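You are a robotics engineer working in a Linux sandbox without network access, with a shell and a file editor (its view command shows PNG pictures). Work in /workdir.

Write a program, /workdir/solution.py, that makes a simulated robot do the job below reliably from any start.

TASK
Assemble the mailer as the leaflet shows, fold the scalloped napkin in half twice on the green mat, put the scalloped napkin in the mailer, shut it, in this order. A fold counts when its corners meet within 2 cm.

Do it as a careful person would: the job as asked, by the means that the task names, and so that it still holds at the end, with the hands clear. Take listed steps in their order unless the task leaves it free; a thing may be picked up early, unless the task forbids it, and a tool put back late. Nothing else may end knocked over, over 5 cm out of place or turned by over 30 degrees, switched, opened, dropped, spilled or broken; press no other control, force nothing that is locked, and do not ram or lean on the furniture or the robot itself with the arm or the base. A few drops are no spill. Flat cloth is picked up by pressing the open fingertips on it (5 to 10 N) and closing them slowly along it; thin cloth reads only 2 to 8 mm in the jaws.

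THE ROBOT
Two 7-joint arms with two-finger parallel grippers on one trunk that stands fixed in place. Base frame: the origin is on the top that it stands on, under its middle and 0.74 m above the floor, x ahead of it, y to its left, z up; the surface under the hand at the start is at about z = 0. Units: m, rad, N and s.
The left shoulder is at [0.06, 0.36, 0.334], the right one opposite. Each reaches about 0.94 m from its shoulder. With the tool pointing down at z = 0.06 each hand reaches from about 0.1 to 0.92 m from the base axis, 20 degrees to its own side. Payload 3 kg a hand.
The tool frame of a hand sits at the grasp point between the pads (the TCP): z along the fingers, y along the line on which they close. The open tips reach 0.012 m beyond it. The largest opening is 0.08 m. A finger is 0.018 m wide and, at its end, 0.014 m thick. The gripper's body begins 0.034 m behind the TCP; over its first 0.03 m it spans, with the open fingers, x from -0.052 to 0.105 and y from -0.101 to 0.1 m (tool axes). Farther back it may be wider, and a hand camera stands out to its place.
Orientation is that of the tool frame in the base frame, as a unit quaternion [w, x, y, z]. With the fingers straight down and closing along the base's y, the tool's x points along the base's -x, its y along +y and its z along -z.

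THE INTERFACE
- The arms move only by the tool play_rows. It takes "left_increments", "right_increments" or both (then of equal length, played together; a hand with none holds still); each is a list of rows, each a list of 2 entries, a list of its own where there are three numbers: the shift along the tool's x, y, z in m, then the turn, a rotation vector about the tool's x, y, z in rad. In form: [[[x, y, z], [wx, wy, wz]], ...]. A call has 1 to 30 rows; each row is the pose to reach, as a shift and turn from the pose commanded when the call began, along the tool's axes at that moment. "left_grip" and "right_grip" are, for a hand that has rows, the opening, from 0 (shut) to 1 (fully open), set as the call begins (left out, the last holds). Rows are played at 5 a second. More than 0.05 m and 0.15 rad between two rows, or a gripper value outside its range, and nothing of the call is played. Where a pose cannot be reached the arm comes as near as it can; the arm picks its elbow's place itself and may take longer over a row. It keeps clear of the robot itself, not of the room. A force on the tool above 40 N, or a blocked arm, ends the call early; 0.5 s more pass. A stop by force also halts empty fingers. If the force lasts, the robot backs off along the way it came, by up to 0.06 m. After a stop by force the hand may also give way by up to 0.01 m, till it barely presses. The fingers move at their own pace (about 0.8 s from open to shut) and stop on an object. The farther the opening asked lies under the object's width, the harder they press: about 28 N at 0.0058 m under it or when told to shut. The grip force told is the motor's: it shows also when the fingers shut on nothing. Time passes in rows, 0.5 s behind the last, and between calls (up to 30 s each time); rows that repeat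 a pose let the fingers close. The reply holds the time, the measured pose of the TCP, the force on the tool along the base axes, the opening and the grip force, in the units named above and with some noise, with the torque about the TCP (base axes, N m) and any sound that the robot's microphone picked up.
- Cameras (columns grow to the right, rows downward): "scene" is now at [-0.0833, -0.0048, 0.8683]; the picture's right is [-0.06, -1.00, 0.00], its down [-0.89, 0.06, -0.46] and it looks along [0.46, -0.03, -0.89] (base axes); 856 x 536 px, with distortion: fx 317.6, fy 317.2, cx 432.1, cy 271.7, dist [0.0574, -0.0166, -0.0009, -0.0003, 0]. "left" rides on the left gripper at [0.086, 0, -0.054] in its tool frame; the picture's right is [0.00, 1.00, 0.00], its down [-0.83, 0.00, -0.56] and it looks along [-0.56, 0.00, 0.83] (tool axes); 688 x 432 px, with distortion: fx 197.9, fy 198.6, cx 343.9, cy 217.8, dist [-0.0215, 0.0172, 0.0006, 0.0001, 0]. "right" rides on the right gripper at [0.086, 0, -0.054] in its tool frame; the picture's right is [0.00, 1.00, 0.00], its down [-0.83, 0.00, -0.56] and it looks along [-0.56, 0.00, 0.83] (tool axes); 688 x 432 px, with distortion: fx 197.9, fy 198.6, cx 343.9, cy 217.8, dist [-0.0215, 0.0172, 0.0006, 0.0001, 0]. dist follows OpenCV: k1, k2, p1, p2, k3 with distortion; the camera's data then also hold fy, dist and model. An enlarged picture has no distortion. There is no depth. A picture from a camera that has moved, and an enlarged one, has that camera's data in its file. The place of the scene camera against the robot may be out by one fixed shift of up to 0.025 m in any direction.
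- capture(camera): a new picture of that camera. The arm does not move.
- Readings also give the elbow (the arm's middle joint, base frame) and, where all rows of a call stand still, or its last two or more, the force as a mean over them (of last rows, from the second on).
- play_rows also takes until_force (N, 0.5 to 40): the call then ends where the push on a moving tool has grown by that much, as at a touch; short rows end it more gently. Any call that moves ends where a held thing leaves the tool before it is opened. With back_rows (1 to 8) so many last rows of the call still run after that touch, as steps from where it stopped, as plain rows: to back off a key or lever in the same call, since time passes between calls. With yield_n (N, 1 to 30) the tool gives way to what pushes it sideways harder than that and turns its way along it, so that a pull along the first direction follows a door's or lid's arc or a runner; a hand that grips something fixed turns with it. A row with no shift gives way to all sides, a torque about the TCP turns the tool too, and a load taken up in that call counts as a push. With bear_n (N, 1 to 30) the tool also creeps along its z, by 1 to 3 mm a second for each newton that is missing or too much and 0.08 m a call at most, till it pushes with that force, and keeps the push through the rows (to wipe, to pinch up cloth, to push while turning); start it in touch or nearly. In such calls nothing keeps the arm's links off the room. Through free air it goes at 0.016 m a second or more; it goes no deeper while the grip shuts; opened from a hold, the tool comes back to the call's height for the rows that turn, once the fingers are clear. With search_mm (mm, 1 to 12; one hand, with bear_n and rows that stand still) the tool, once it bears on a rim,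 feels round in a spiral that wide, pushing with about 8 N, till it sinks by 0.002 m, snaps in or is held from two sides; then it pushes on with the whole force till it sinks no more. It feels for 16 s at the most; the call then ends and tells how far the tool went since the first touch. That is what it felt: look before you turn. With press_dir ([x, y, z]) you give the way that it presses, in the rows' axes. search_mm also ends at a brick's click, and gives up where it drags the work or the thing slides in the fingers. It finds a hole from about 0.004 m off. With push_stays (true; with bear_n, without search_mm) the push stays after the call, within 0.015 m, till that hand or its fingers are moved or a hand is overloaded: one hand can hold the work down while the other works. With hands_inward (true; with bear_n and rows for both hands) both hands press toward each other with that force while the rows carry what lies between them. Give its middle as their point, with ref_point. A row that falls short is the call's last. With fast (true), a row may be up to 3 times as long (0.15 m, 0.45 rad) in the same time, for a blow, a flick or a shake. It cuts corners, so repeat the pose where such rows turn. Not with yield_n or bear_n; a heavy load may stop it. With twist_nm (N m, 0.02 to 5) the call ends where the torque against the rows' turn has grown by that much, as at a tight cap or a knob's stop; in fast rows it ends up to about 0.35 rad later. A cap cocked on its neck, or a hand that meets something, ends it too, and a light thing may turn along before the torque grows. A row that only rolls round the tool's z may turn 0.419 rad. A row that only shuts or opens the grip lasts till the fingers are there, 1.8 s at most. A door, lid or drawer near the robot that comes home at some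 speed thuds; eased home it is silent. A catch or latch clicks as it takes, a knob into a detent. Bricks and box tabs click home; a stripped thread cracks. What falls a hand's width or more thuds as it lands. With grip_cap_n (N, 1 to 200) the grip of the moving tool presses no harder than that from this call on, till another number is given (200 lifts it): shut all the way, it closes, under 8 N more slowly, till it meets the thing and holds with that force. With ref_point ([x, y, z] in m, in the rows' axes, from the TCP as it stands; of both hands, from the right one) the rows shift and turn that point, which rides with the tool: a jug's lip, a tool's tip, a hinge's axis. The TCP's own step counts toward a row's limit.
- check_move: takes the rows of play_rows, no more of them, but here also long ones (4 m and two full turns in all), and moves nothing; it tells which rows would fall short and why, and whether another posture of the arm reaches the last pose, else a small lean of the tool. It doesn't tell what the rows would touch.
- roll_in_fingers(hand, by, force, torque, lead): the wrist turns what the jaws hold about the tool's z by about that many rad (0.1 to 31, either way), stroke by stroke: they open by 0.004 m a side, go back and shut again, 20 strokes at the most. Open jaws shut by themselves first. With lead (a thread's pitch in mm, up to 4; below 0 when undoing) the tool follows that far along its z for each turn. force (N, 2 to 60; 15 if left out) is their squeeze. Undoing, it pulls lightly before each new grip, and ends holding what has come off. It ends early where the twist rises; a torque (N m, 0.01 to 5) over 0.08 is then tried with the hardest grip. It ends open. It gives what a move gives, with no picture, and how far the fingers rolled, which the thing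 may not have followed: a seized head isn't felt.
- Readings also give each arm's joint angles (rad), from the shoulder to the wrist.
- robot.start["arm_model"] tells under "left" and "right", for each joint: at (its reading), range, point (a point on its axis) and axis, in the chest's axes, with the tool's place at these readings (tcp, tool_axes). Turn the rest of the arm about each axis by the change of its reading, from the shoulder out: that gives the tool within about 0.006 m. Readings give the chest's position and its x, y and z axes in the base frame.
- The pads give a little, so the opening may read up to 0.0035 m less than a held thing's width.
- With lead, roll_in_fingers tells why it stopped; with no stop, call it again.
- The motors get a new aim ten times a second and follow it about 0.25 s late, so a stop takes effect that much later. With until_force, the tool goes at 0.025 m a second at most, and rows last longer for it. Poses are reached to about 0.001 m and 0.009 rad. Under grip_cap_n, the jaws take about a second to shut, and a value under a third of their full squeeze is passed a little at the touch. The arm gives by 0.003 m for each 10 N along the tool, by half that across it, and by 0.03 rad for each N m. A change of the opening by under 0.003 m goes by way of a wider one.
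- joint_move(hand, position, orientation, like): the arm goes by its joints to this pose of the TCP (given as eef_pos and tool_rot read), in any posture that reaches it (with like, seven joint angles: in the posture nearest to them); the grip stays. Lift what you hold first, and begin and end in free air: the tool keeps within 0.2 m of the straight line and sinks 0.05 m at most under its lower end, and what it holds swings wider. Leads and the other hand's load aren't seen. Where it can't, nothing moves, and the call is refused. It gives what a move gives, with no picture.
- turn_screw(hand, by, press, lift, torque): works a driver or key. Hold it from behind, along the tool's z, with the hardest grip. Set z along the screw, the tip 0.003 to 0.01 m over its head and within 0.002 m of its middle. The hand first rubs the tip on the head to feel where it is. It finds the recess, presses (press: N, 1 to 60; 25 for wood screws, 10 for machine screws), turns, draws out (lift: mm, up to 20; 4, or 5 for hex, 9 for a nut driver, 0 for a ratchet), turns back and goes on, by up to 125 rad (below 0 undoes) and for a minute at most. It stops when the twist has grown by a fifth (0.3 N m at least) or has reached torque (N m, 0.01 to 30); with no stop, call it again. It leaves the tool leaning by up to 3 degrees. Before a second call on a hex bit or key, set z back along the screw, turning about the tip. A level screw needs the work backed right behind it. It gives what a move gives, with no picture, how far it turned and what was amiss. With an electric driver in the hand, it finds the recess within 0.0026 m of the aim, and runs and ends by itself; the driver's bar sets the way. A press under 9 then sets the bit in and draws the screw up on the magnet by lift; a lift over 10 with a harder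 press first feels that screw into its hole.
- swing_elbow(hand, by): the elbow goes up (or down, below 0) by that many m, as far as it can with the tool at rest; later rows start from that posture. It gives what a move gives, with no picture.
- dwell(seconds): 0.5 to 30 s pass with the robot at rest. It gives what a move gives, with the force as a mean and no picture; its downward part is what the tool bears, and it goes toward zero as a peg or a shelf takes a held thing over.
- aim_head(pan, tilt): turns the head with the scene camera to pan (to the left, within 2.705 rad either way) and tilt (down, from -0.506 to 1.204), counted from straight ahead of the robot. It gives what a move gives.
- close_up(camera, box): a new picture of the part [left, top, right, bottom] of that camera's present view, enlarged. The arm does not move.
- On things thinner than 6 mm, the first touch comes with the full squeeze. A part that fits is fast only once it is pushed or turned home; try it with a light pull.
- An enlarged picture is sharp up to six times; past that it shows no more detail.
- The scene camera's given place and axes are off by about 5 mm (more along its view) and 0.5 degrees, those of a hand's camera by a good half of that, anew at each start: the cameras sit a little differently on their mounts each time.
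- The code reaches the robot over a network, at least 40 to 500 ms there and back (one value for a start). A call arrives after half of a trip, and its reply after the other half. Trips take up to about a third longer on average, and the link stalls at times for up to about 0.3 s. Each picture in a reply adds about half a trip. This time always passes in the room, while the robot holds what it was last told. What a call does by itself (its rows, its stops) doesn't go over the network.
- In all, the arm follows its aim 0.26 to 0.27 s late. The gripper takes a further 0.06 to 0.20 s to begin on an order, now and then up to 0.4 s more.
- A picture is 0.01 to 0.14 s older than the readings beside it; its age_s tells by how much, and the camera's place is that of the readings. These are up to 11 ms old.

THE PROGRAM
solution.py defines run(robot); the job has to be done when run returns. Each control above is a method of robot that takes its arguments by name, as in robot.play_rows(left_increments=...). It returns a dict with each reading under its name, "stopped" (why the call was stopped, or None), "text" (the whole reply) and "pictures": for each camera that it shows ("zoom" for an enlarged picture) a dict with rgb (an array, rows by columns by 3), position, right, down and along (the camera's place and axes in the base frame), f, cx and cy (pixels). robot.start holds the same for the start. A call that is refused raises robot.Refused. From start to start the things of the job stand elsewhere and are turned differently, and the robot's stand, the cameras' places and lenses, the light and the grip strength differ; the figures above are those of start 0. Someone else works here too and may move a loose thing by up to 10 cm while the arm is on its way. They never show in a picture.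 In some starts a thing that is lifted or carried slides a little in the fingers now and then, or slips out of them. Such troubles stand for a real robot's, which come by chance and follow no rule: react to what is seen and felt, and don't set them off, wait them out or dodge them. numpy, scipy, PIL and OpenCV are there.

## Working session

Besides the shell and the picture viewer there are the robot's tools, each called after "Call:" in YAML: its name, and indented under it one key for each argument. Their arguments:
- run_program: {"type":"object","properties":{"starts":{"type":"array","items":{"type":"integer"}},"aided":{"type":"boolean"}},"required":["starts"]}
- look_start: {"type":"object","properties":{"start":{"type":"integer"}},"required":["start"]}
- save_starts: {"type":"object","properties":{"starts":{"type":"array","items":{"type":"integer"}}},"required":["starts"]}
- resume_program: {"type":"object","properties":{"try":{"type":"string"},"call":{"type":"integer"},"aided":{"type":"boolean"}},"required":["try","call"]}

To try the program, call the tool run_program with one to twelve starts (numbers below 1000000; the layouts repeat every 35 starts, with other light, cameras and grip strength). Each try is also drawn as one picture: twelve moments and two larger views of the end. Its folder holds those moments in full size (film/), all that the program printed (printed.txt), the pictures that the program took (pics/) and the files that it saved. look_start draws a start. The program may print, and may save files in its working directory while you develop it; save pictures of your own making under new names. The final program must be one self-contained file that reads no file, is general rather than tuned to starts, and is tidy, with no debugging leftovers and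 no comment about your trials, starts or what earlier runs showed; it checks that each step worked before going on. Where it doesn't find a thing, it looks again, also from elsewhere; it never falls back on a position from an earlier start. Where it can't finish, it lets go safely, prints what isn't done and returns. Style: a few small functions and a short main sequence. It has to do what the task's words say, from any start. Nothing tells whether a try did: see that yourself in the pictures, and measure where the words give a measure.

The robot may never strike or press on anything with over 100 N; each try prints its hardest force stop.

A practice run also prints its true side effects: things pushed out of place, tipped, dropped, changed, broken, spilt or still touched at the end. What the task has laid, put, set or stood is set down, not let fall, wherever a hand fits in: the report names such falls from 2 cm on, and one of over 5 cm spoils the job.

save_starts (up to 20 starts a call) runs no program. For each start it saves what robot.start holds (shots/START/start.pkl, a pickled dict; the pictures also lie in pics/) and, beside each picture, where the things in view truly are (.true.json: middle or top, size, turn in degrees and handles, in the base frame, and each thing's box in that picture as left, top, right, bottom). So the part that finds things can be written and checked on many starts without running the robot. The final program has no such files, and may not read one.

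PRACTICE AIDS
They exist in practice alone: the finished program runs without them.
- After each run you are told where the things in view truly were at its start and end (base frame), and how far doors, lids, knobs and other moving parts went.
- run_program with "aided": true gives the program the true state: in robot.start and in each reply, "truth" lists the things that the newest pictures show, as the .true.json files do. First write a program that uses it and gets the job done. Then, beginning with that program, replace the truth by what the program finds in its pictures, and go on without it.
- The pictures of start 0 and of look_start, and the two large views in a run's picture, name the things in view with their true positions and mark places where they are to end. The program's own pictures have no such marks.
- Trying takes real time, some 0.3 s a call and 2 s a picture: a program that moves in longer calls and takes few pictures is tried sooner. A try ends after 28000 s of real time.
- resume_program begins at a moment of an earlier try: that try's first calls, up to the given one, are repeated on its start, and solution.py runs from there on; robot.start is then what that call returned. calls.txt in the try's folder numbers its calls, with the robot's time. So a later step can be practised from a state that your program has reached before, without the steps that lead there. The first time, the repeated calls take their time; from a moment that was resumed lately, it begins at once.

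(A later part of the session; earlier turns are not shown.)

```bash
cd /workdir && cat src/box.py src/card.py
```

```text
# ---------------------------------------------------------------- assembling the mailer

SQUARE = 82          # a fold counts as square from this angle on


def sweep(start, end, step=6):
    return np.linspace(start, end, int(abs(end - start) / step) + 2)


def hold_down(rig, hand, touching, newtons=14, opening=0.08):
    travel(rig, hand, shift(z=0.015) @ touching, opening)
    rig.press(hand, touching, newtons)


def hold_side(rig, hand, side, lean=0):
    """Press on a flat side wall; a hand that leans out has its camera outside."""
    touching = tool((0.185, -0.005, CARD), 0 if lean else 180, lean, 0, (HALF, 0, 0))
    hold_down(rig, hand, rig.box @ mirror(touching, side))


def let_up(rig, hand, height=0.06):
    rig.go(hand, shift(z=0.008) @ rig.aim[hand], speed=0.03)
    rig.go(hand, shift(z=height) @ rig.aim[hand])


def take_front_wall(rig, hand='left', side=-1):
    """Grip the front wall upright near its end on `side`, leaning out of the other hand's way."""
    def at(y, z):
        return shift(y=y) @ spin(ACROSS, 5, (0, -WALL_Y, 0)) @ mirror(tool((0.066, -WALL_Y, z), 0, 15, 0), side)
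    if rig.holder == (hand, side):
        return
    early, low = -0.01 * (rig.folds['front'] < 70), 0.032 if rig.packed else 0.018
    travel(rig, hand, rig.box @ at(early, 0.065), grip=0.08 if early else 0.03)
    rig.go(hand, rig.box @ at(early, 0.011 if early else low), speed=0.08)
    if early:
        rig.go(hand, rig.box @ at(0, 0.011), grip=0.06, speed=0.02)
        rig.go(hand, rig.aim[hand], grip=0.03, rest=1)
        rig.go(hand, rig.box @ at(0, low + 0.002), grip=0, speed=0.01)
        rig.go(hand, rig.box @ at(0, low), speed=0.01)
    rig.grasp(hand, 'the front wall')
    rig.holder, rig.held, rig.folds['front'] = (hand, side), at(0, low), 85


def hold_front_wall(rig, hand, side, newtons=10):
    take_front_wall(rig, hand, side)
    rig.go(hand, shift(z=-0.0004 * newtons) @ rig.box @ rig.held, speed=0.01)


def let_go(rig):
    if rig.holder:
        hand, rig.holder = rig.holder[0], None
        rig.go(hand, rig.box @ rig.held, speed=0.02)
        rig.folds['front'] = 86 if max(rig.folds['outer', 1], rig.folds['outer', -1]) > 45 else 52
        release(rig, hand, 0.08 if rig.folds['front'] < 70 else 0.03)


def release(rig, hand, opening=0.08, back=0.05):
    rig.set_grip(hand, opening)
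    rig.go(hand, rig.aim[hand] @ shift(z=-back), speed=0.1)


def slide_box(rig, path):
    rig.go(rig.holder[0], *[place @ rig.held for place in [rig.box] + path], speed=0.08, rate=0.5, rest=1)
    rig.box = path[-1]


def edge_grips():
    """Pairs of hand poses in which the flat blank is clamped between the shut fingers, by opposite edges."""
    pairs = [[(x, y, 0), (-x, y, 180)] for x, y in ((.1255, .245), (.177, .105), (.177, -.105), (.1985, 0))]
    pairs += [[(x, .13, 90), (x, -.13, 270)] for x in (.137, -.137)]
    return [{hand: tool((x, y, 0.001), out + 90 - 90 * sign, point=(-sign * HALF, 0, 0))
             for hand, (x, y, out), sign in zip(HANDS, pair[::order], signs)}
            for pair in pairs for order in (1, -1) for signs in ((1, 1), (1, -1), (-1, 1), (-1, -1))]


def carry_blank(rig, grip, path):
    outward = (grip['left'] - grip['right'])[:3, 3]
    outward /= np.linalg.norm(outward)

    def hands(places, out, z=0.):
        return {hand: [place @ shift(*side * out * outward + z * UP) @ grip[hand] for place in places]
                for hand, side in zip(HANDS, (1, -1))}
    for hand, (pose,) in hands([rig.box], 0.01, 0.02).items():
        travel(rig, hand, pose, grip=0)
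    rig.move(hands([rig.box], 0.01, 0.003), speed=0.05, rest=2)
    for hand in HANDS:
        rig.settle(hand)
    rig.move(hands([rig.box], 0.01), speed=0.02)
    for out in np.arange(0, -0.0035, -0.0006):
        rig.move(hands([rig.box], out), speed=0.015, rest=2)
        if (rig.force('left') - rig.force('right')) @ rig.box[:3, :3] @ outward > 5:
            break
    rig.move(hands([rig.box] + path, out), speed=0.05, rate=0.2, rest=1)
    rig.box = path[-1]
    rig.move(hands([rig.box], 0.008), speed=0.02)
    rig.move(hands([rig.box], 0.008, 0.05))


def edge_pose(first, second, lean=0., overlap=0.):
    """Open fingers at a flap's edge (frame: y into the flap); each is given as (advance, height)."""
    (y1, z1), (y2, z2) = first, second
    span = 0.08 + THICK
    return (shift(0, (y1 + y2) / 2, (z1 + z2) / 2 + 0.07 * abs(z1 - z2))
            @ spin(UP, np.degrees((y1 - y2) / span))
            @ spin((0, -1, 0), np.degrees((z1 - z2) / span))
            @ tool((0, 0, 0), -90, lean, -90, (-HALF, 0, -overlap)))


def walk_edge_up(rig, hand, edge, push=6, low=0.0014, high=0.015):
    """Get the edge of a flat flap onto the faces of the fingers; returns the edge frame as felt.

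    One finger lifts the edge by friction, the other stays low and takes it over.
    """
    start = edge @ edge_pose((-0.004, low), (-0.008, low))
    travel(rig, hand, shift(z=0.02) @ start, grip=0.08)
    rig.go(hand, shift(z=0.003) @ start, speed=0.05, rest=2)
    rig.settle(hand)
    rig.go(hand, start, speed=0.02)
    edge, inward = edge @ shift(y=-0.004), edge[:3, 1]
    leaning = [((0, z), (0, z), lean, (z - 0.002 - 2 * HALF * sin(lean)) / cos(lean))
               for lean, z in zip((8, 16, 24, 32), np.linspace(high, 0.018, 4))]
    for steps, rest in (([((0, low), (-0.004, low))], 8),
                        ([((0, high), (-0.004, low)), ((0, high), (0, low)), ((-0.004, high), (0, low))], 1),
                        ([((-0.004, 0.002), (0, 0.002)), ((0, 0.002), (0, 0.002))] + leaning, 1)):
        poses = [edge @ edge_pose(*step) for step in steps]
        rig.go(hand, *poses, speed=0.006, rate=0.2 if len(steps) > 3 else 0.08, rest=rest, bear_n=push,
               press_dir=(rig.aim[hand][:3, :3].T @ inward).tolist())
        edge = edge @ shift(y=(rig.aim[hand] - poses[-1])[:3, 3] @ inward)
    return edge


def raise_front_wall(rig, facing=180):
    hold_down(rig, 'right', rig.box @ tool((0, 0.04, CARD + 0.0533 * sin(5.5)), facing, 5.5, 90), 18)
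    edge = walk_edge_up(rig, 'left', rig.box @ flat(0, -WALL_Y - WALL, 0))
    arc = [(WALL * (1 - cos(t)) + 0.003, 0.012 + WALL * sin(t)) for t in (10, 18, 26, 35, 50, 70, 90)]
    rig.go('left', *[edge @ edge_pose(p, p, 35, 0.007) for p in arc], speed=0.02, rate=0.3, rest=2)
    rig.go('left', shift(*-0.045 * edge[:3, 1]) @ rig.aim['left'], speed=0.04)
    rig.folds['front'] = 48
    let_up(rig, 'right')


def lid_arc(box, start, end):
    """Poses of a hand behind the lid that take it from one slope to another."""
    poses = []
    for slope in sweep(start, end):
        r = LID_REACH - np.interp(slope, (15, 30, 60, 112, 135, 155), (0.004, 0.01, 0.02, 0.03, 0.11, 0.14))
        lean = np.interp(slope, (15, 45, 100, 130, 155), (5, 12, 20, 20, 15))
        poses.append(box @ tool((0, WALL_Y + r * cos(slope), r * sin(slope)), 90, lean, 90, (-HALF, 0, 0)))
    return poses


def raise_back_wall(rig, x=0.07, lean=12, angle=58):
    """Break the back crease by swinging the base up round it."""
    def swung(start, end):
        return [rig.box @ shift(0, 2 * WALL_Y - 0.171 * cos(t) - 0.002 * (1 - sin(t)), 0.171 * sin(t)) @ rig.held
                for t in sweep(start, end)]
    take_front_wall(rig)
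    hold_down(rig, 'right', rig.box @ tool((x, 0.11, CARD), 90, lean, 90, (HALF, 0, 0)), 15, 0)
    rig.go('left', *swung(0, angle), speed=0.08, rest=1)
    rig.call('dwell', seconds=3)
    rig.go('left', *swung(angle, 34), speed=0.1)
    rig.go('right', shift(z=0.008) @ rig.aim['right'], speed=0.03)
    rig.go('right', rig.box @ shift(0.03, 0.03, 0.12) @ np.linalg.inv(rig.box) @ rig.aim['right'])
    rig.go('left', *swung(34, 0), speed=0.1, rest=1, folding={'back': 26})


def crease_back_wall(rig, hand, side, lean, angle=145):
    hold_side(rig, other(hand), side, lean)
    start = rig.folds['back'] - 11
    travel(rig, hand, lid_arc(rig.box, start, start)[0], grip=0.05)
    rig.go(hand, *lid_arc(rig.box, start, angle), speed=0.12, rest=1, folding={'back': angle})
    rig.call('dwell', seconds=4)
    rig.go(hand, *lid_arc(rig.box, angle, 65), speed=0.12, rest=1, folding={'back': 78, 'lid': 8})
    let_up(rig, other(hand))


def fold_ear(rig, hand, side, end):
    """Fold an ear of the front (`end` -1) or back (1) wall far enough that it stays square."""
    name = 'back ear' if end > 0 else 'front ear'
    wall = panel_poses(np.eye(4), rig.folds)[name.split()[0]]

    def pusher(t, clear=0.):
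        ear = wall @ spin((0, -1, 0), t, (0.095, 0, CARD / 2))
        normal = -ear[:3, 2]
        if end > 0:
            pose, along = tool((0, 0, 0), np.interp(t, (10, 110, 150), (0, -75, -95)), 12, -65), 0.068
        else:
            pose, along = tool((0, 0, 0), 0, 10, 40), 0.05
        corners = [pose[:3, :3] @ (x, y * (THICK + 0.25 * z), -z) for x in (-HALF, HALF) for y in (-1, 1)
                   for z in (0, 0.018)]
        stand_off = CARD / 2 + clear - min(corner @ normal for corner in corners)
        at = apply(ear, (0.095 + np.interp(t, (0, 140), (along, 0.043)), end * (WALL_Y + 0.018), CARD / 2))
        return rig.box @ mirror(shift(*at + stand_off * normal) @ pose, side)
    first, last = rig.folds[name, side], 161 if end > 0 else 157
    start = pusher(first - 3, 0.008)
    travel(rig, hand, shift(*0.025 * side * (end > 0) * rig.box[:3, 0]) @ start, grip=0)
    rig.go(hand, start, *[pusher(t) for t in sweep(first, last, 10)], speed=0.06, rest=1)
    rig.call('dwell', seconds=3)
    rig.go(hand, *[pusher(t) for t in sweep(last, 80, 10)], speed=0.08)
    rig.go(hand, shift(*0.02 * side * (end > 0) * rig.box[:3, 0] + 0.05 * UP) @ rig.aim[hand])
    rig.folds[name, side] = 90


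def fold_ears(rig, hand, side):
    hold_front_wall(rig, other(hand), -side)
    for end, name in ((-1, 'front ear'), (1, 'back ear')):
        if rig.folds[name, side] < SQUARE:
            fold_ear(rig, hand, side, end)


def close_side(rig, hand, side):
    """Stand a side wall up, roll its inner wall over the ears and pinch the tabs home."""
    def pusher(x, z, lean, across):
        """The point of the finger ends that lies `across` from the hand's middle, inward, is at (x, z)."""
        return rig.box @ mirror(tool((x, -0.046, z), -90, lean, 0, (0, across, 0)), side)

    def on_arc(t, opening=0.):
        r = np.interp(t, (7, 40), (0.087, 0.083))
        return pusher(0.098 + r * cos(t), CARD / 2 + r * sin(t), 20, opening / 2 + THICK)

    def on_inner_wall(bend, along):
        x = 0.098 - 0.0067 * sin(bend / 2) - along * sin(bend) + CARD / 2 * cos(bend)
        z = 0.0498 + 0.0067 * cos(bend / 2) + along * cos(bend) + CARD / 2 * sin(bend)
        return pusher(x, z, 20, wide / 2 + THICK)
    holder, wide = other(hand), 0.05
    hold_front_wall(rig, holder, -side)
    held, pressing = rig.box @ rig.held, rig.aim[holder]
    far = 0.098 if rig.folds['outer', -side] > 45 else 0.2
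    roll = spin(rig.box[:3, 1], -side * np.degrees(0.048 / (0.2 + far)), apply(rig.box, (-side * far, 0, 0)))
    travel(rig, hand, shift(*0.035 * side * rig.box[:3, 0] + 0.004 * UP) @ on_arc(7), grip=0)
    rig.go(holder, held, roll @ held, speed=0.04, rate=0.15, rest=1)
    rig.go(hand, on_arc(7), speed=0.04, rest=1)
    rig.go(holder, held, pressing, speed=0.02, rate=0.1, rest=1)
    rig.go(hand, *[on_arc(t) for t in sweep(7, 52)], speed=0.04, rest=1)
    rig.go(hand, *[on_arc(t, wide) for t in sweep(66, 88)], grip=wide, speed=0.04, rest=1)
    rig.go(hand, *[on_inner_wall(t, 0.026 + t / 7000) for t in sweep(10, 70, 10)], speed=0.03, rest=1)
    rig.go(hand, pusher(0.119, 0.038, 20, -wide / 2), speed=0.02)
    rig.go(hand, pusher(0.102, 0.036, 10, -0.018), pusher(0.083, 0.033, 0, 0), grip=0.036, speed=0.02)
    for z in (0.033, 0.018, 0.013, 0.02, 0.016):
        rig.go(hand, pusher(0.088, z, 0, 0), pusher(0.0935, z, 0, 0), speed=0.025)
        rig.set_grip(hand, 0, rest=3)
        home = rig.width(hand) < 0.0115 and click_home(rig, hand)
        rig.go(hand, pusher(0.0935, z, 0, 0), grip=0.027, grip_cap_n=200, rest=2, speed=0.025)
        if home:
            break
    rig.go(hand, pusher(0.0935, 0.075, 0, 0), speed=0.1)
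    if home:
        rig.clicked.add(side)
    rig.folds.update({(name, side): angle for name, angle in (
        ('outer', 89.5), ('top', 79), ('inner', 100), ('front ear', 90), ('back ear', 90))})
    rig.folds['back'] = 86


def click_home(rig, hand):
    """With a side wall pinched lightly, draw its inner layer down till the tabs are heard."""
    rig.go(hand, rig.aim[hand], grip=0, grip_cap_n=12, rest=2)
    for _ in range(3):
        if rig.heard('click') or rig.force(hand)[2] > 28:
            break
        rig.go(hand, shift(z=-0.004) @ rig.aim[hand], speed=0.01, rest=1)
    return rig.heard('click')


# ---------------------------------------------------------------- the lid
# Lid frame: origin on its hinge, z along it, y out of its top; its tilt is 0 upright and 90 shut.

LID = 0.1697


def lid_frame(tilt):
    return shift(0, 0.089, 0.0495) @ spin(ACROSS, tilt)


def lid_tilt(rig):
    return rig.folds['back'] + rig.folds['lid'] - 90


def fold_wing(rig, hand, side, lean=45, facing=0, angle=105):
    def gripping(t, back=0.):
        pose = spin(UP, -t, (0.087, 0, 0)) @ tool((0.104, 0, 0.132), facing, lean, 0) @ shift(z=-back)
        return rig.box @ lid_frame(lid_tilt(rig)) @ mirror(pose, side)
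    hold_front_wall(rig, other(hand), -side)
    travel(rig, hand, gripping(0, 0.045), grip=0.05)
    rig.go(hand, gripping(0), speed=0.08)
    rig.grasp(hand, 'a flap of the lid')
    rig.go(hand, *[gripping(t) for t in sweep(0, angle, 8)], rest=1, folding={('wing', side): angle})
    rig.call('dwell', seconds=3)
    rig.go(hand, *[gripping(t) for t in sweep(angle, 60, 8)], folding={('wing', side): 60})
    release(rig, hand, 0.03, 0.045)


def fold_tuck(rig, hand, side, lean=0, facing=0, angle=100):
    def gripping(t, back=0.):
        pose = spin(ACROSS, t, (0, 0, LID)) @ tool((0.03, 0, LID + 0.011), facing, lean, 0) @ shift(z=-back)
        return rig.box @ lid_frame(lid_tilt(rig)) @ mirror(pose, side)
    hold_front_wall(rig, other(hand), -side)
    travel(rig, hand, gripping(0, 0.045), grip=0.06)
    rig.go(hand, gripping(0), speed=0.08)
    rig.grasp(hand, 'a flap of the lid')
    rig.go(hand, *[gripping(t) for t in sweep(0, angle, 8)], rest=1, folding={'tuck': angle})
    rig.call('dwell', seconds=3)
    rig.go(hand, *[gripping(t) for t in sweep(angle, 58, 8)], folding={'tuck': 58})
    release(rig, hand, 0.03, 0.045)


def lower_lid(rig, pitch=55, lean=45, end=78, stay=63):
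    """Clamp the wings in with both hands and bring the lid down till the side walls hold them."""
    def clamps(tilt, out=0., sink=0.):
        pose = (shift(0.085 + out, -0.002, 0.135 - sink) @ spin(UP, -6) @ spin(ACROSS, -pitch)
                @ tool((0, 0, 0), 0, lean, 0, (-HALF, 0, 0)))
        return {hand: rig.box @ lid_frame(tilt) @ mirror(pose, side) for hand, side in zip(HANDS, (-1, 1))}

    def both(stages, **options):
        rig.move({hand: [stage[hand] for stage in stages] for hand in HANDS}, **options)
    start = lid_tilt(rig)
    for hand in HANDS:
        travel(rig, hand, clamps(start, 0.04)[hand], grip=0)
    both([clamps(start, 0.02), clamps(start)], speed=0.02, rest=1, folding={('wing', 1): 90, ('wing', -1): 90})
    both([clamps(t, 0, np.interp(t, (start, start + 5, 45), (0, 0.002, 0.001))) for t in sweep(start, end, 4)],
         speed=0.05, rest=1, folding={'lid': end + 4})
    rig.call('dwell', seconds=5)
    both([clamps(t) for t in sweep(end, stay, 4)], speed=0.05, rest=1, folding={'lid': stay})
    both([clamps(stay, 0.015)], speed=0.02)
    both([clamps(stay, 0.04), clamps(20, 0.04)], speed=0.12)


def tuck_in(rig, hand, side, stop_lean=30, stop_nod=18, lean=21):
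    """With the other hand as a stop behind the mailer, curl the tuck in behind the front wall and press the lid shut."""
    def curling(tilt, out=0.):
        pose = tool((0.012, -0.166 - out, -0.018), 180, 32, -90, (0, -0.02, 0), lean)
        return rig.box @ lid_frame(tilt) @ mirror(spin(ACROSS, -90) @ pose, side)

    def on_lid(z):
        return rig.box @ mirror(tool((0.005, -0.07, z), 180, 0, 0, (HALF, 0.0266, 0), lean), side)
    stop = rig.box @ mirror(tool((0.02, 0.092, 0.029), 90, stop_lean, 0, (-HALF, 0, 0), stop_nod), side)
    travel(rig, other(hand), shift(*0.012 * rig.box[:3, 1]) @ stop, grip=0.04)
    rig.go(other(hand), stop, speed=0.03)
    travel(rig, hand, curling(50, 0.022), grip=0.04)
    rig.go(hand, *[curling(t, 0.022) for t in sweep(50, 68)], speed=0.05, rest=1, folding={'lid': 72})
    rig.go(hand, curling(68), speed=0.03, rest=1, folding={'tuck': 102})
    rig.go(hand, *[curling(t) for t in sweep(68, 80, 3)], speed=0.02, rest=1, folding={'lid': 84})
    rig.go(hand, curling(80, 0.015), on_lid(0.11), speed=0.05)
    rig.go(hand, on_lid(0.06), speed=0.04)
    rig.press(hand, on_lid(0.0511), 8)
    rig.call('dwell', seconds=4)
    let_up(rig, hand)
    rig.go(other(hand), shift(*0.015 * rig.box[:3, 1]) @ stop, speed=0.05)
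    rig.folds.update(lid=90, tuck=90)


# ---------------------------------------------------------------- the mailer
# Mailer frame: origin on the table under the middle of the base, x to its right, y to its lid.

WALL_Y = 0.0865       # front and back creases
WALL = 0.0475         # height of the front wall
LID_REACH = 0.2575    # from the back crease to the edge of the tuck


def both_halves(half):
    return half + [(-x, y) for x, y in half[::-1]]


def card_panels():
    """Panel name: parent, a point of its crease, the way it runs from there, flat outline."""
    panels = {
        'base': (None, (0, 0), (1, 0), both_halves([(.098, -.0865), (.098, .0865)])),
        'front': ('base', (0, -.0865), (0, -1), both_halves([(.095, -.0865), (.095, -.134), (.0105, -.134),
                                                            (.0074, -.1266), (.001, -.1235)])[::-1]),
        'back': ('base', (0, .0865), (0, 1), both_halves([(.095, .0865), (.095, .1346)])),
        'lid': ('back', (0, .1346), (0, 1), both_halves([(.087, .1346), (.087, .3043)])),
        'tuck': ('lid', (0, .3043), (0, 1), both_halves([(.082, .3043), (.082, .322), (.079, .333),
                                                        (.071, .341), (.06, .344)]))}
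    ear = [(.095, .0885), (.173, .0895), (.177, .094), (.177, .116), (.152, .128), (.095, .132)]
    sided = {
        'front ear': ('front', .095, [(x, -y) for x, y in ear]),
        'back ear': ('back', .095, ear),
        'outer': ('base', .098, [(.098, -.0865), (.1463, -.0865), (.1463, .0865), (.098, .0865)]),
        'top': ('outer', .1463, [(.1463, -.083), (.153, -.083), (.153, .083), (.1463, .083)]),
        'inner': ('top', .153, [(.153, -.083), (.1985, -.0805), (.1985, -.062), (.2015, -.06), (.2015, -.032),
                                (.1985, -.03), (.1985, .03), (.2015, .032), (.2015, .06), (.1985, .062),
                                (.1985, .0805), (.153, .083)]),
        'wing': ('lid', .087, [(.087, .135), (.096, .139), (.1085, .157), (.1197, .185), (.1255, .208),
                               (.1255, .283), (.087, .296)])}
    for side in (1, -1):
        for name, (parent, crease, outline) in sided.items():
            panels[name, side] = (parent if parent in panels else (parent, side), (side * crease, 0), (side, 0),
                                  [(side * x, y) for x, y in outline])
    return panels


PANELS = card_panels()


def panel_poses(box, folds):
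    """Where each panel has been taken from its flat place, with the creases at the angles `folds`."""
    poses = {None: box}
    for name, (parent, crease, way, _) in PANELS.items():
        poses[name] = poses[parent] @ spin((way[1], -way[0], 0), folds.get(name, 0), (*crease, CARD / 2))
    return poses


def card_points(box, folds, above=-1.):
    """Points spread over the card, leaving out those lower than `above`."""
    points = []
    for name, pose in panel_poses(box, folds).items():
        if name:
            rim = np.array(PANELS[name][3])
            rim = np.concatenate([np.linspace(a, b, int(np.linalg.norm(b - a) / 0.03) + 1, endpoint=False)
                                  for a, b in zip(rim, np.roll(rim, -1, 0))])
            spread = np.concatenate([rim, (rim[::2] + rim.mean(0)) / 2, [rim.mean(0)]])
            points.append(apply(pose, np.c_[spread, np.full(len(spread), CARD / 2)]))
    points = np.concatenate(points)
    points = points[points[:, 2] > above]
    return points[np.unique(np.round(points / 0.012), axis=0, return_index=True)[1]]
```

```bash
cd /workdir && cat src/plan.py
```

```text
# ---------------------------------------------------------------- reach and clearance

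BACK_WALL, SIDE_WALL = 0.38, 0.83     # from the middle of the mat
MAT = 0.158                           # half its size
CLEAR, AMPLE = 0.03, 0.04             # room to spare that will do, and past which more is no better
GRIPS = [('left', -1), ('right', 1), ('left', 1), ('right', -1)]     # hand and end of the front wall
STRETCHED = 0.467                     # elbow angle of an arm at its full length


class Arm:
    """Kinematics of one arm, for many postures at once."""

    def __init__(self, start, hand):
        model, chest = start['arm_model'][hand], vec(*start['chest position'])
        self.side = 1 if hand == 'left' else -1
        self.zero = vec(*model['at'])
        self.low, self.high = np.transpose(model['range'])
        self.points = model['point'] + chest
        self.axes = model['axis'] / np.linalg.norm(model['axis'], axis=1, keepdims=True)
        self.tool = shift(*(model['tcp'] + chest))
        self.tool[:3, :3] = Rotation.from_matrix(np.transpose(model['tool_axes'])).as_matrix()
        self.inward = -self.side * np.sign(self.forward(np.array([[0, 0, 0, 1.5, 0, 1.5, 0]]))[2][5, 0, 1])

    def forward(self, q):
        """Tool poses, and a point and the direction of every joint axis."""
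        pose, points, axes = np.tile(np.eye(4), (len(q), 1, 1)), [], []
        for point, axis, angle in zip(self.points, self.axes, (q - self.zero).T):
            points.append(pose[:, :3] @ np.r_[point, 1])
            axes.append(pose[:, :3, :3] @ axis)
            joint = np.tile(np.eye(4), (len(q), 1, 1))
            joint[:, :3, :3] = Rotation.from_rotvec(np.outer(angle, axis)).as_matrix()
            joint[:, :3, 3] = point - joint[:, :3, :3] @ point
            pose = pose @ joint
        return pose @ self.tool, np.array(points), np.array(axes)

    def solve(self, q, goals, rounds=4, swing=None):
        """Postures near `q` that reach the goals, and by how much they miss them.

        `swing` asks for an elbow that far out of the upright plane through shoulder and wrist.
        """
        low, high = self.low + 0.02, self.high - 0.02
        for left in range(rounds, -1, -1):
            pose, points, axes = self.forward(q)
            turn = Rotation.from_matrix(goals[:, :3, :3] @ pose[:, :3, :3].transpose(0, 2, 1)).as_rotvec()
            error = np.c_[goals[:, :3, 3] - pose[:, :3, 3], 0.3 * turn]
            if not left:
                return q, np.linalg.norm(error, axis=1)
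            slope = np.concatenate([np.cross(axes, pose[:, :3, 3] - points), 0.3 * axes], 2).transpose(1, 2, 0)
            eased = (slope * np.clip(np.minimum(q - low, high - q) / 0.3, 0.02, 1)[:, None]).transpose(0, 2, 1)
            inverse = eased @ np.linalg.inv(slope @ eased + 1e-4 * np.eye(6))
            drift = 0.3 * (np.maximum(0, 0.5 - q + low) - np.maximum(0, 0.5 - high + q))
            if swing is not None:
                out = np.cross(UP, points[5] - points[0]) * self.side
                out /= np.linalg.norm(out, axis=1, keepdims=True)
                lever = (np.cross(axes[:3], points[3] - points[:3]) * out).sum(2).T
                drift[:, :3] += 10 * lever * (swing - ((points[3] - points[0]) * out).sum(1))[:, None]
            step = (inverse @ error[..., None] + (left > 2) * (np.eye(7) - inverse @ slope) @ drift[..., None])[..., 0]
            q = np.clip(q + step / np.maximum(1, abs(step).max(1, keepdims=True) / 0.3), low, high)

    def reach(self, goals, swing=0.):
        """Elbow-up postures for the goals, found afresh."""
        wrist = goals[:, :3, 3] - 0.2 * goals[:, :3, 2] - self.points[0]
        q = np.tile([0, 0.3, 0, 2.2, 0, 0.64, 0], (len(goals), 1))
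        q[:, 0] = np.arctan2(wrist[:, 1], wrist[:, 0]) * np.sign(self.axes[0, 2])
        pose, _, axes = self.forward(q)
        roll = np.radians(facing_of(goals) - facing_of(pose)) * np.sign(axes[6, :, 2])
        middle = (self.low[6] + self.high[6]) / 2
        q[:, 6] = (roll - middle + np.pi) % (2 * np.pi) - np.pi + middle
        return self.solve(np.clip(q, self.low + 0.05, self.high - 0.05), goals, 14, swing)[0]

    def balls(self, q):
        """The arm as balls (x, y, z, radius): 4 column, 4 upper arm, 13 forearm, 15 hand, 2 fingers."""
        pose, p, a = self.forward(q)
        bulge = p[5] + 0.075 * self.inward * a[5]

        def hand(x, y, z):
            return pose[:, :3] @ (x, y, z, 1)
        links = [(p[0] - 0.22 * UP, p[0], .085, 4), (p[1], p[2], .075, 4),
                 (p[3] - .055 * a[3], p[3] + .055 * a[3], .065, 2), (bulge + .4 * (p[3] - p[5]), bulge, .05, 3),
                 (p[3], p[4], .065, 6), (p[5] - .03 * a[5], p[5] + .03 * a[5], .06, 2),
                 (hand(0, 0, -.25), hand(0, 0, -.12), .052, 4), (hand(.085, 0, -.068),) * 2 + (.022, 1),
                 (hand(-.02, -.075, -.061), hand(-.02, .075, -.061), .027, 5),
                 (hand(.01, -.075, -.061), hand(.01, .075, -.061), .027, 5),
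                 (hand(0, -.04, 0), hand(0, .04, 0), .012, 2)]
        return np.stack([np.c_[start + t * (end - start), np.full(len(q), radius)]
                         for start, end, radius, count in links for t in np.linspace(0, 1, count)], 1)


def facing_of(poses):
    """Direction of the camera side of hands, as it would be if they stood upright."""
    x, z = poses[..., :3, 0], poses[..., :3, 2]
    x = x - x[..., 2:] * (z - UP) / (z[..., 2:] - 1)
    return np.degrees(np.arctan2(x[..., 1], x[..., 0]))


def as_balls(points):
    return np.concatenate([points, np.zeros(points.shape[:-1] + (1,))], -1)


def seen_from(places, balls):
    return np.concatenate([(balls[..., :3] - places[:, None, :3, 3]) @ places[:, :3, :3], balls[..., 3:]], -1)


def apart(a, b):
    """Least gap between two sets of balls, for each of many cases."""
    centres = a[..., :, None, :3].astype('f4') - b[..., None, :, :3].astype('f4')
    gaps = np.sqrt(np.einsum('...i,...i', centres, centres)) - a[..., :, None, 3] - b[..., None, :, 3]
    return gaps.min((-1, -2), initial=1.)


def room_gap(rig, balls):
    x, y, z, radius = np.moveaxis(balls, -1, 0)
    front, end = rig.leaflet
    leaflet = np.linalg.norm(np.maximum(0, [0.93 * (front + 0.4 * z - x), end - y, z - 0.265]), axis=0) + 0.01
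    return (np.min([rig.mat[0] + BACK_WALL - x, y - rig.mat[1] + SIDE_WALL - 0.015, leaflet], 0) - radius).min(-1)


def arm_gap(rig, hand, q):
    """How much an arm in the postures `q` has to spare, and its balls."""
    arm = rig.arms[hand]
    balls = arm.balls(q)
    pole = np.hypot(balls[:, 8:, 0] + 0.05, balls[:, 8:, 1]) - balls[:, 8:, 3] - 0.02
    bend = q[:, 3] - STRETCHED
    return np.min([0.4 * np.minimum(q - arm.low, arm.high - q).min(1) - 0.01, 0.09 * bend * abs(bend) + 0.014,
                   apart(balls[:, 19:], balls[:, :5]), room_gap(rig, balls[:, 8:]), pole.min(1)], 0), balls


def posture(rig, hand):
    return np.array([rig.now[hand + '_joint angles']])


def other(hand):
    return HANDS[hand == 'left']


def raised(arm, q, pose, heights=(0.07, 0.12, 0.18, 0.25, 0.32)):
    """Postures with the hand lifted from `pose` to each of the heights."""
    found = []
    for height in heights:
        q = arm.solve(q, (shift(z=max(0., height - pose[2, 3])) @ pose)[None], 6)[0]
        found.append(q[0])
    return found


def best_route(rig, hand, goal):
    """Postures on the way up, across and down to `goal` that keep clear of things; and the room to spare."""
    arm, start = rig.arms[hand], posture(rig, hand)
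    end = arm.reach(goal[None], rig.swing[hand])
    ups, downs = raised(arm, start, rig.aim[hand]), raised(arm, end, goal)
    middles = np.array([(up + down) / 2 for up in ups for down in downs])
    poses = arm.forward(middles)[0]
    detours = [arm.solve(middles, shift(*by) @ poses, 6, rig.swing[hand])[0]
               for by in ((0, 0, .1), (.12, 0, 0), (-.12, 0, 0), (0, .12, 0), (0, -.12, 0))]
    routes = np.array([(start[0], ups[i // len(downs)], middle, downs[i % len(downs)], end[0])
                       for some in [middles] + detours for i, middle in enumerate(some)])
    card = as_balls(card_points(rig.box, rig.folds, 0.02))
    neighbour = rig.arms[other(hand)].balls(posture(rig, other(hand)))[0]
    spare, walls, tips = np.ones(len(routes)), np.ones(len(routes)), []
    for leg, count in enumerate((2, 8, 8, 3)):
        for t in np.linspace(0, 1, count + 1)[:-1] + 0.5 / count:
            room, balls = arm_gap(rig, hand, (1 - t) * routes[:, leg] + t * routes[:, leg + 1])
            near = apart(balls[:, 8:] if leg in (1, 2) else balls[:, 8:-12], card) + 0.01
            low = balls[:, -12:, 2].min(1) - 0.02 if leg in (1, 2) else room
            spare = np.min([spare, room, near, low, apart(balls[:, 8:], neighbour) + 0.01], 0)
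            walls = np.minimum(walls, room_gap(rig, balls[:, 8:]) + 0.01 * (leg == 0))
            tips.append(balls[:, -1, :3])
    effort = np.linalg.norm(np.diff(tips, axis=0), axis=2).sum(0) + 0.2 * (np.arange(len(routes)) >= len(middles))
    best = np.argmin(effort + 30 * np.maximum(0, CLEAR - spare) + 100 * np.maximum(0, 0.01 - walls))
    if walls[best] < 0 or spare[best] < -0.04:
        raise Failed('the %s hand has no clear way' % hand)
    return routes[best, [1, 3] if best < len(middles) else [1, 2, 3]], spare[best]


def travel(rig, hand, goal, grip=None):
    if isinstance(rig, Rehearsal):
        return rig.jump(hand, goal)
    far, turn = gap(shift(z=goal[2, 3] - rig.aim[hand][2, 3]) @ rig.aim[hand], goal)
    if far < 0.03 and turn < 0.2:
        return rig.go(hand, shift(z=max(0., rig.aim[hand][2, 3] - goal[2, 3])) @ goal, goal, grip=grip, speed=0.12)
    postures, rig.spare = best_route(rig, hand, goal)
    rise = max(0., rig.arms[hand].forward(postures)[0][0, 2, 3] - rig.aim[hand][2, 3])
    if rise > 0.01 or grip is not None and abs(grip - rig.width(hand)) > 0.005:
        rig.go(hand, shift(z=rise) @ rig.aim[hand], grip=grip)
    for q in postures[1:]:
        rig.swing_to(hand, q)
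    rig.go(hand, goal, grip=grip)


class Rehearsal(Rig):
    """Stands in for the robot and notes the poses that a step asks for, in the mailer's frame."""

    def __init__(self, rig):
        self.box, self.folds, self.packed = np.eye(4), dict(rig.folds), rig.packed
        self.aim, self.moments, self.holder, self.clicked = {}, [], None, set()
        self.margin = 0.

    def call(self, control, **arguments):
        pass

    def settle(self, hand):
        pass

    def width(self, hand):
        return CARD

    def force(self, hand):
        return np.zeros(3)

    def heard(self, sound):
        return True

    def jump(self, hand, goal):
        self.aim[hand] = goal
        self.moments.append((hand, goal, True, dict(self.folds)))

    def move(self, paths, folding=(), **options):
        before = dict(self.folds)
        if 'bear_n' in options:     # the robot does not steer its elbows in such calls
            self.margin = 0.008
        for hand, path in paths.items():
            for part, pose in enumerate(path, 1):
                for name in folding:
                    self.folds[name] = np.interp(part, (0, len(path)), (before.get(name, 0), folding[name]))
                far, turn = gap(pose, [moment[1] for moment in self.moments if moment[0] == hand][-1])
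                if far > 0.04 or turn > 0.3:
                    self.moments.append((hand, pose, False, dict(self.folds)))
            self.aim[hand] = path[-1]


def card_gap(rig, places, folds):
    """How far the card stays from the mat, the room and the right arm's foot, at each of `places`."""
    points = as_balls(card_points(np.eye(4), folds) @ places[:, :3, :3].transpose(0, 2, 1) + places[:, None, :3, 3])
    x, y, z = points[..., 0], points[..., 1], points[..., 2]
    mat = np.maximum(np.maximum(abs(x - rig.mat[0]), abs(y - rig.mat[1])) - MAT - rig.keep_off, z - 0.01)
    mat = np.minimum(mat + CLEAR, 4 * mat + 0.014)
    foot = np.where(z > 0.01, np.maximum(x - 0.15, abs(y + 0.36) - 0.09) + 0.015, x + 0.1)
    return np.minimum(np.minimum(mat, foot).min(1), room_gap(rig, points) + 0.01)


def arms_gap(left, right):
    """How much there is to spare between the arms; their forearms do not go quite where they are expected."""
    return np.min([apart(left[:, 8:], right[:, :19]) - 0.005, apart(left[:, 8:19], right[:, 19:]),
                   apart(left[:, 19:], right[:, 19:]) + 0.025], 0)


def step_gap(rig, step, places):
    """How much there is to spare when `step` is done with the mailer at each of `places`."""
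    trial = Rehearsal(rig)
    step(trial)
    spare, q, balls = {'card': card_gap(rig, places, rig.folds)}, {}, {}

    def note(kind, room):
        spare[kind] = np.minimum(spare.get(kind, 1), room)
    for hand, pose, afresh, folds in trial.moments:
        arm, goals = rig.arms[hand], places @ pose
        q[hand], miss = arm.solve(arm.reach(goals, rig.swing[hand]) if afresh else q[hand], goals, 5)
        room, balls[hand] = arm_gap(rig, hand, q[hand])
        note(hand, np.where(miss > 0.004, -miss, room))
        links = np.concatenate([some[:, 8:21] for some in balls.values()], 1)
        note('lid', apart(seen_from(places, links), as_balls(card_points(np.eye(4), folds, 0.1))) + 0.01)
        if len(balls) == 2:
            note('arms', arms_gap(balls['left'], balls['right']) - trial.margin)
    return AMPLE - np.linalg.norm(np.maximum(0, AMPLE - np.array(list(spare.values()))), axis=0)


def card_clearance(rig, paths, folds):
    """`card_gap` along paths that all begin where the mailer is; what is tight there already does not count."""
    room = np.array([card_gap(rig, path, folds) for path in paths])
    return np.maximum(room, room - min(room[0, 0] - 0.025, 0)) + 0.005


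def slide_gap(rig, grip, paths):
    """How much an arm has to spare while it takes the mailer by `grip` along each of the `paths`."""
    trial = Rehearsal(rig)
    take_front_wall(trial, *grip)
    hand, arm, lid = grip[0], rig.arms[grip[0]], as_balls(card_points(np.eye(4), trial.folds, 0.1))
    q = posture(rig, hand) if grip == rig.holder else arm.reach((rig.box @ trial.held)[None], rig.swing[hand])
    q, spare = np.tile(q, (len(paths), 1)), 1
    for places in paths.swapaxes(0, 1):
        q, miss = arm.solve(q, places @ trial.held, 5)
        room, balls = arm_gap(rig, hand, q)
        spare = np.minimum(spare, np.minimum(np.where(miss > 0.004, -miss, room + 0.01),
                                             apart(seen_from(places, balls[:, 8:21]), lid) + 0.025))
    return spare


def bowed_path(start, end, bow):
    return [shift(*4 * t * (1 - t) * vec(*bow)) @ between(start, end, t) for t in np.linspace(0, 1, 13)]


def best_place(rig, ways, yaws):
    """Which of the `ways` of doing a step has most room, and where the mailer should stand for it.

    Returns the way, the grip on the front wall that takes the mailer there (None if it may stay) and its path.
    """
    here = [step_gap(rig, way, rig.box[None])[0] for way in ways]
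    rig.spare = max(here),
    if max(here) < CLEAR:
        places = np.array([flat(x, rig.mat[1] - y, yaw) for x in np.arange(0.28, 0.56, 0.03)
                           for y in np.arange(0.29, 0.58, 0.03) for yaw in yaws])
        places = places[card_gap(rig, places, rig.folds) > 0.015]
        spare = np.array([step_gap(rig, way, places) for way in ways])
        worth = spare.max(0) - [np.dot(gap(rig.box, place), (0.02, 0.004)) for place in places]
        options = [(i, share, bow) for i in np.argsort(-worth)[:20] if spare[:, i].max() > max(here) + 0.006
                   for share in (1, 0.6, 0.3)[:1 if max(here) > 0 else 3]
                   for bow in ((0, 0), (0, -.05), (.06, -.06), (-.06, -.06), (0, -.12))]
        if options:
            paths = np.array([bowed_path(rig.box, between(rig.box, places[i], share), bow) for i, share, bow in options])
            card = card_clearance(rig, paths, {**rig.folds, 'front': 85}).min(1)
            room = np.minimum([slide_gap(rig, grip, paths) for grip in GRIPS], card)
            score = np.minimum(0.3 * np.minimum(room, AMPLE), 3 * room - 0.054) + np.array([[0.002 * (grip == rig.holder)] for grip in GRIPS]) + [
                worth[i] - 0.008 * (share < 1) - 0.02 * (1 - share) - 0.02 * np.linalg.norm(bow)
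                for i, share, bow in options]
            grip, option = np.unravel_index(np.argmax(score), score.shape)
            if room[grip, option] > min(max(here), 0.02):
                rig.spare += spare[:, options[option][0]].max(), room[grip, option]
                return ways[spare[:, options[option][0]].argmax()], GRIPS[grip], list(paths[option, 1:])
    if max(here) < -0.02:
        raise Failed('there is no room for the hands')
    return ways[np.argmax(here)], None, []


def best_carry(rig, goals):
    """The grip on the flat blank, and its path, that get nearest to one of the places `goals`."""
    paths = np.array([bowed_path(rig.box, goal, bow)
                      for goal in goals for bow in ((0, 0), (0, -.05), (.05, -.03), (.1, -.03))])
    grips = edge_grips()
    room = np.tile(card_clearance(rig, paths, rig.folds), (len(grips), 1))
    q, balls = {}, {}
    for i in range(paths.shape[1]):
        for hand, arm in rig.arms.items():
            poses = np.concatenate([paths[:, i] @ grip[hand] for grip in grips])
            q[hand], miss = arm.solve(q[hand] if i else arm.reach(poses), poses, 5)
            spare, balls[hand] = arm_gap(rig, hand, q[hand])
            off_mat = abs(poses[:, :2, 3] - rig.mat).max(1) - MAT - 0.005
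            room[:, i] = np.min([room[:, i], np.where(miss > 0.004, -miss, spare), off_mat], 0)
        room[:, i] = np.minimum(room[:, i], arms_gap(balls['left'], balls['right']))
    room = np.minimum.accumulate(np.minimum(room, AMPLE), 1).reshape(len(grips), len(paths), -1)
    to_go = np.array([[min(np.dot(gap(place, goal), (1, 0.2)) for goal in goals) for place in path] for path in paths])
    worth = np.minimum(room, 10 * room - 0.22) - 0.5 * (to_go + 0.03 * (to_go > 0.001))
    grip, path, end = np.unravel_index(np.argmax(worth[..., 2:]), worth[..., 2:].shape)
    rig.spare = room[grip, path, end + 2]
    return grips[grip], list(paths[path, 1:end + 3])


def swept(rig, step):
    """The hand that begins `step`, and the room that it and the card take up till the other hand joins in."""
    trial = Rehearsal(rig)
    step(trial)
    first, balls = trial.moments[0][0], []
    arm = rig.arms[first]
    for hand, pose, afresh, folds in trial.moments:
        if hand != first:
            break
        goal = (rig.box @ pose)[None]
        q = arm.solve(arm.reach(goal, rig.swing[hand]) if afresh else q, goal, 5)[0]
        balls += [arm.balls(q)[0, 8:], as_balls(card_points(rig.box, folds, 0.06))]
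        if afresh:
            balls.append(arm.balls(arm.solve(q, shift(z=0.1) @ goal, 5)[0])[0, 8:])
    return first, np.concatenate(balls)


def stand_clear(rig, hand, balls):
    """Take a hand to a resting place, unless it is well away from `balls` already."""
    arm, y = rig.arms[hand], rig.mat[1]
    if apart(arm.balls(posture(rig, hand))[0, 8:], balls) > 0.05:
        return
    if hand == 'left':
        rests = [tool((x, y + by, z), 150) for x, by, z in ((.33, -.03, .2), (.33, .1, .2), (.38, .28, .3))]
    else:
        rests = [tool((x, max(y - by, -0.62), z), 190) for z in (.3, .42, .54) for by in (.55, .66) for x in (.42, .52, .33)]
    room, arms = arm_gap(rig, hand, arm.reach(np.array(rests), rig.swing[hand]))
    travel(rig, hand, rests[np.argmax(np.min([room + 0.025, apart(arms[:, 8:], balls), 0.065 + 0 * room], 0))])


def go_to_view(rig, hand, target, facings):
    """Take a hand to where its camera has a good view of `target`."""
    arm, neighbour = rig.arms[hand], rig.arms[other(hand)].balls(posture(rig, other(hand)))[0]
    offsets = np.array([(x, y, z) for x in (0, .07, .14, -.07) for y in (0, .1, -.1) for z in (.22, .3, .38)])
    poses = np.array([tool(vec(*target[:2], 0) + offset, facing) for facing in facings for offset in offsets])
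    q, miss = arm.solve(arm.reach(poses), poses)
    room, balls = arm_gap(rig, hand, q)
    card = as_balls(card_points(rig.box, rig.folds, 0.02))
    room = np.min([room, apart(balls[:, 8:], card), apart(balls[:, 8:], neighbour), 0.04 - 20 * miss], 0)
    travel(rig, hand, poses[np.argmax(20 * room - np.tile(np.linalg.norm(offsets, axis=1), len(facings)))])
```

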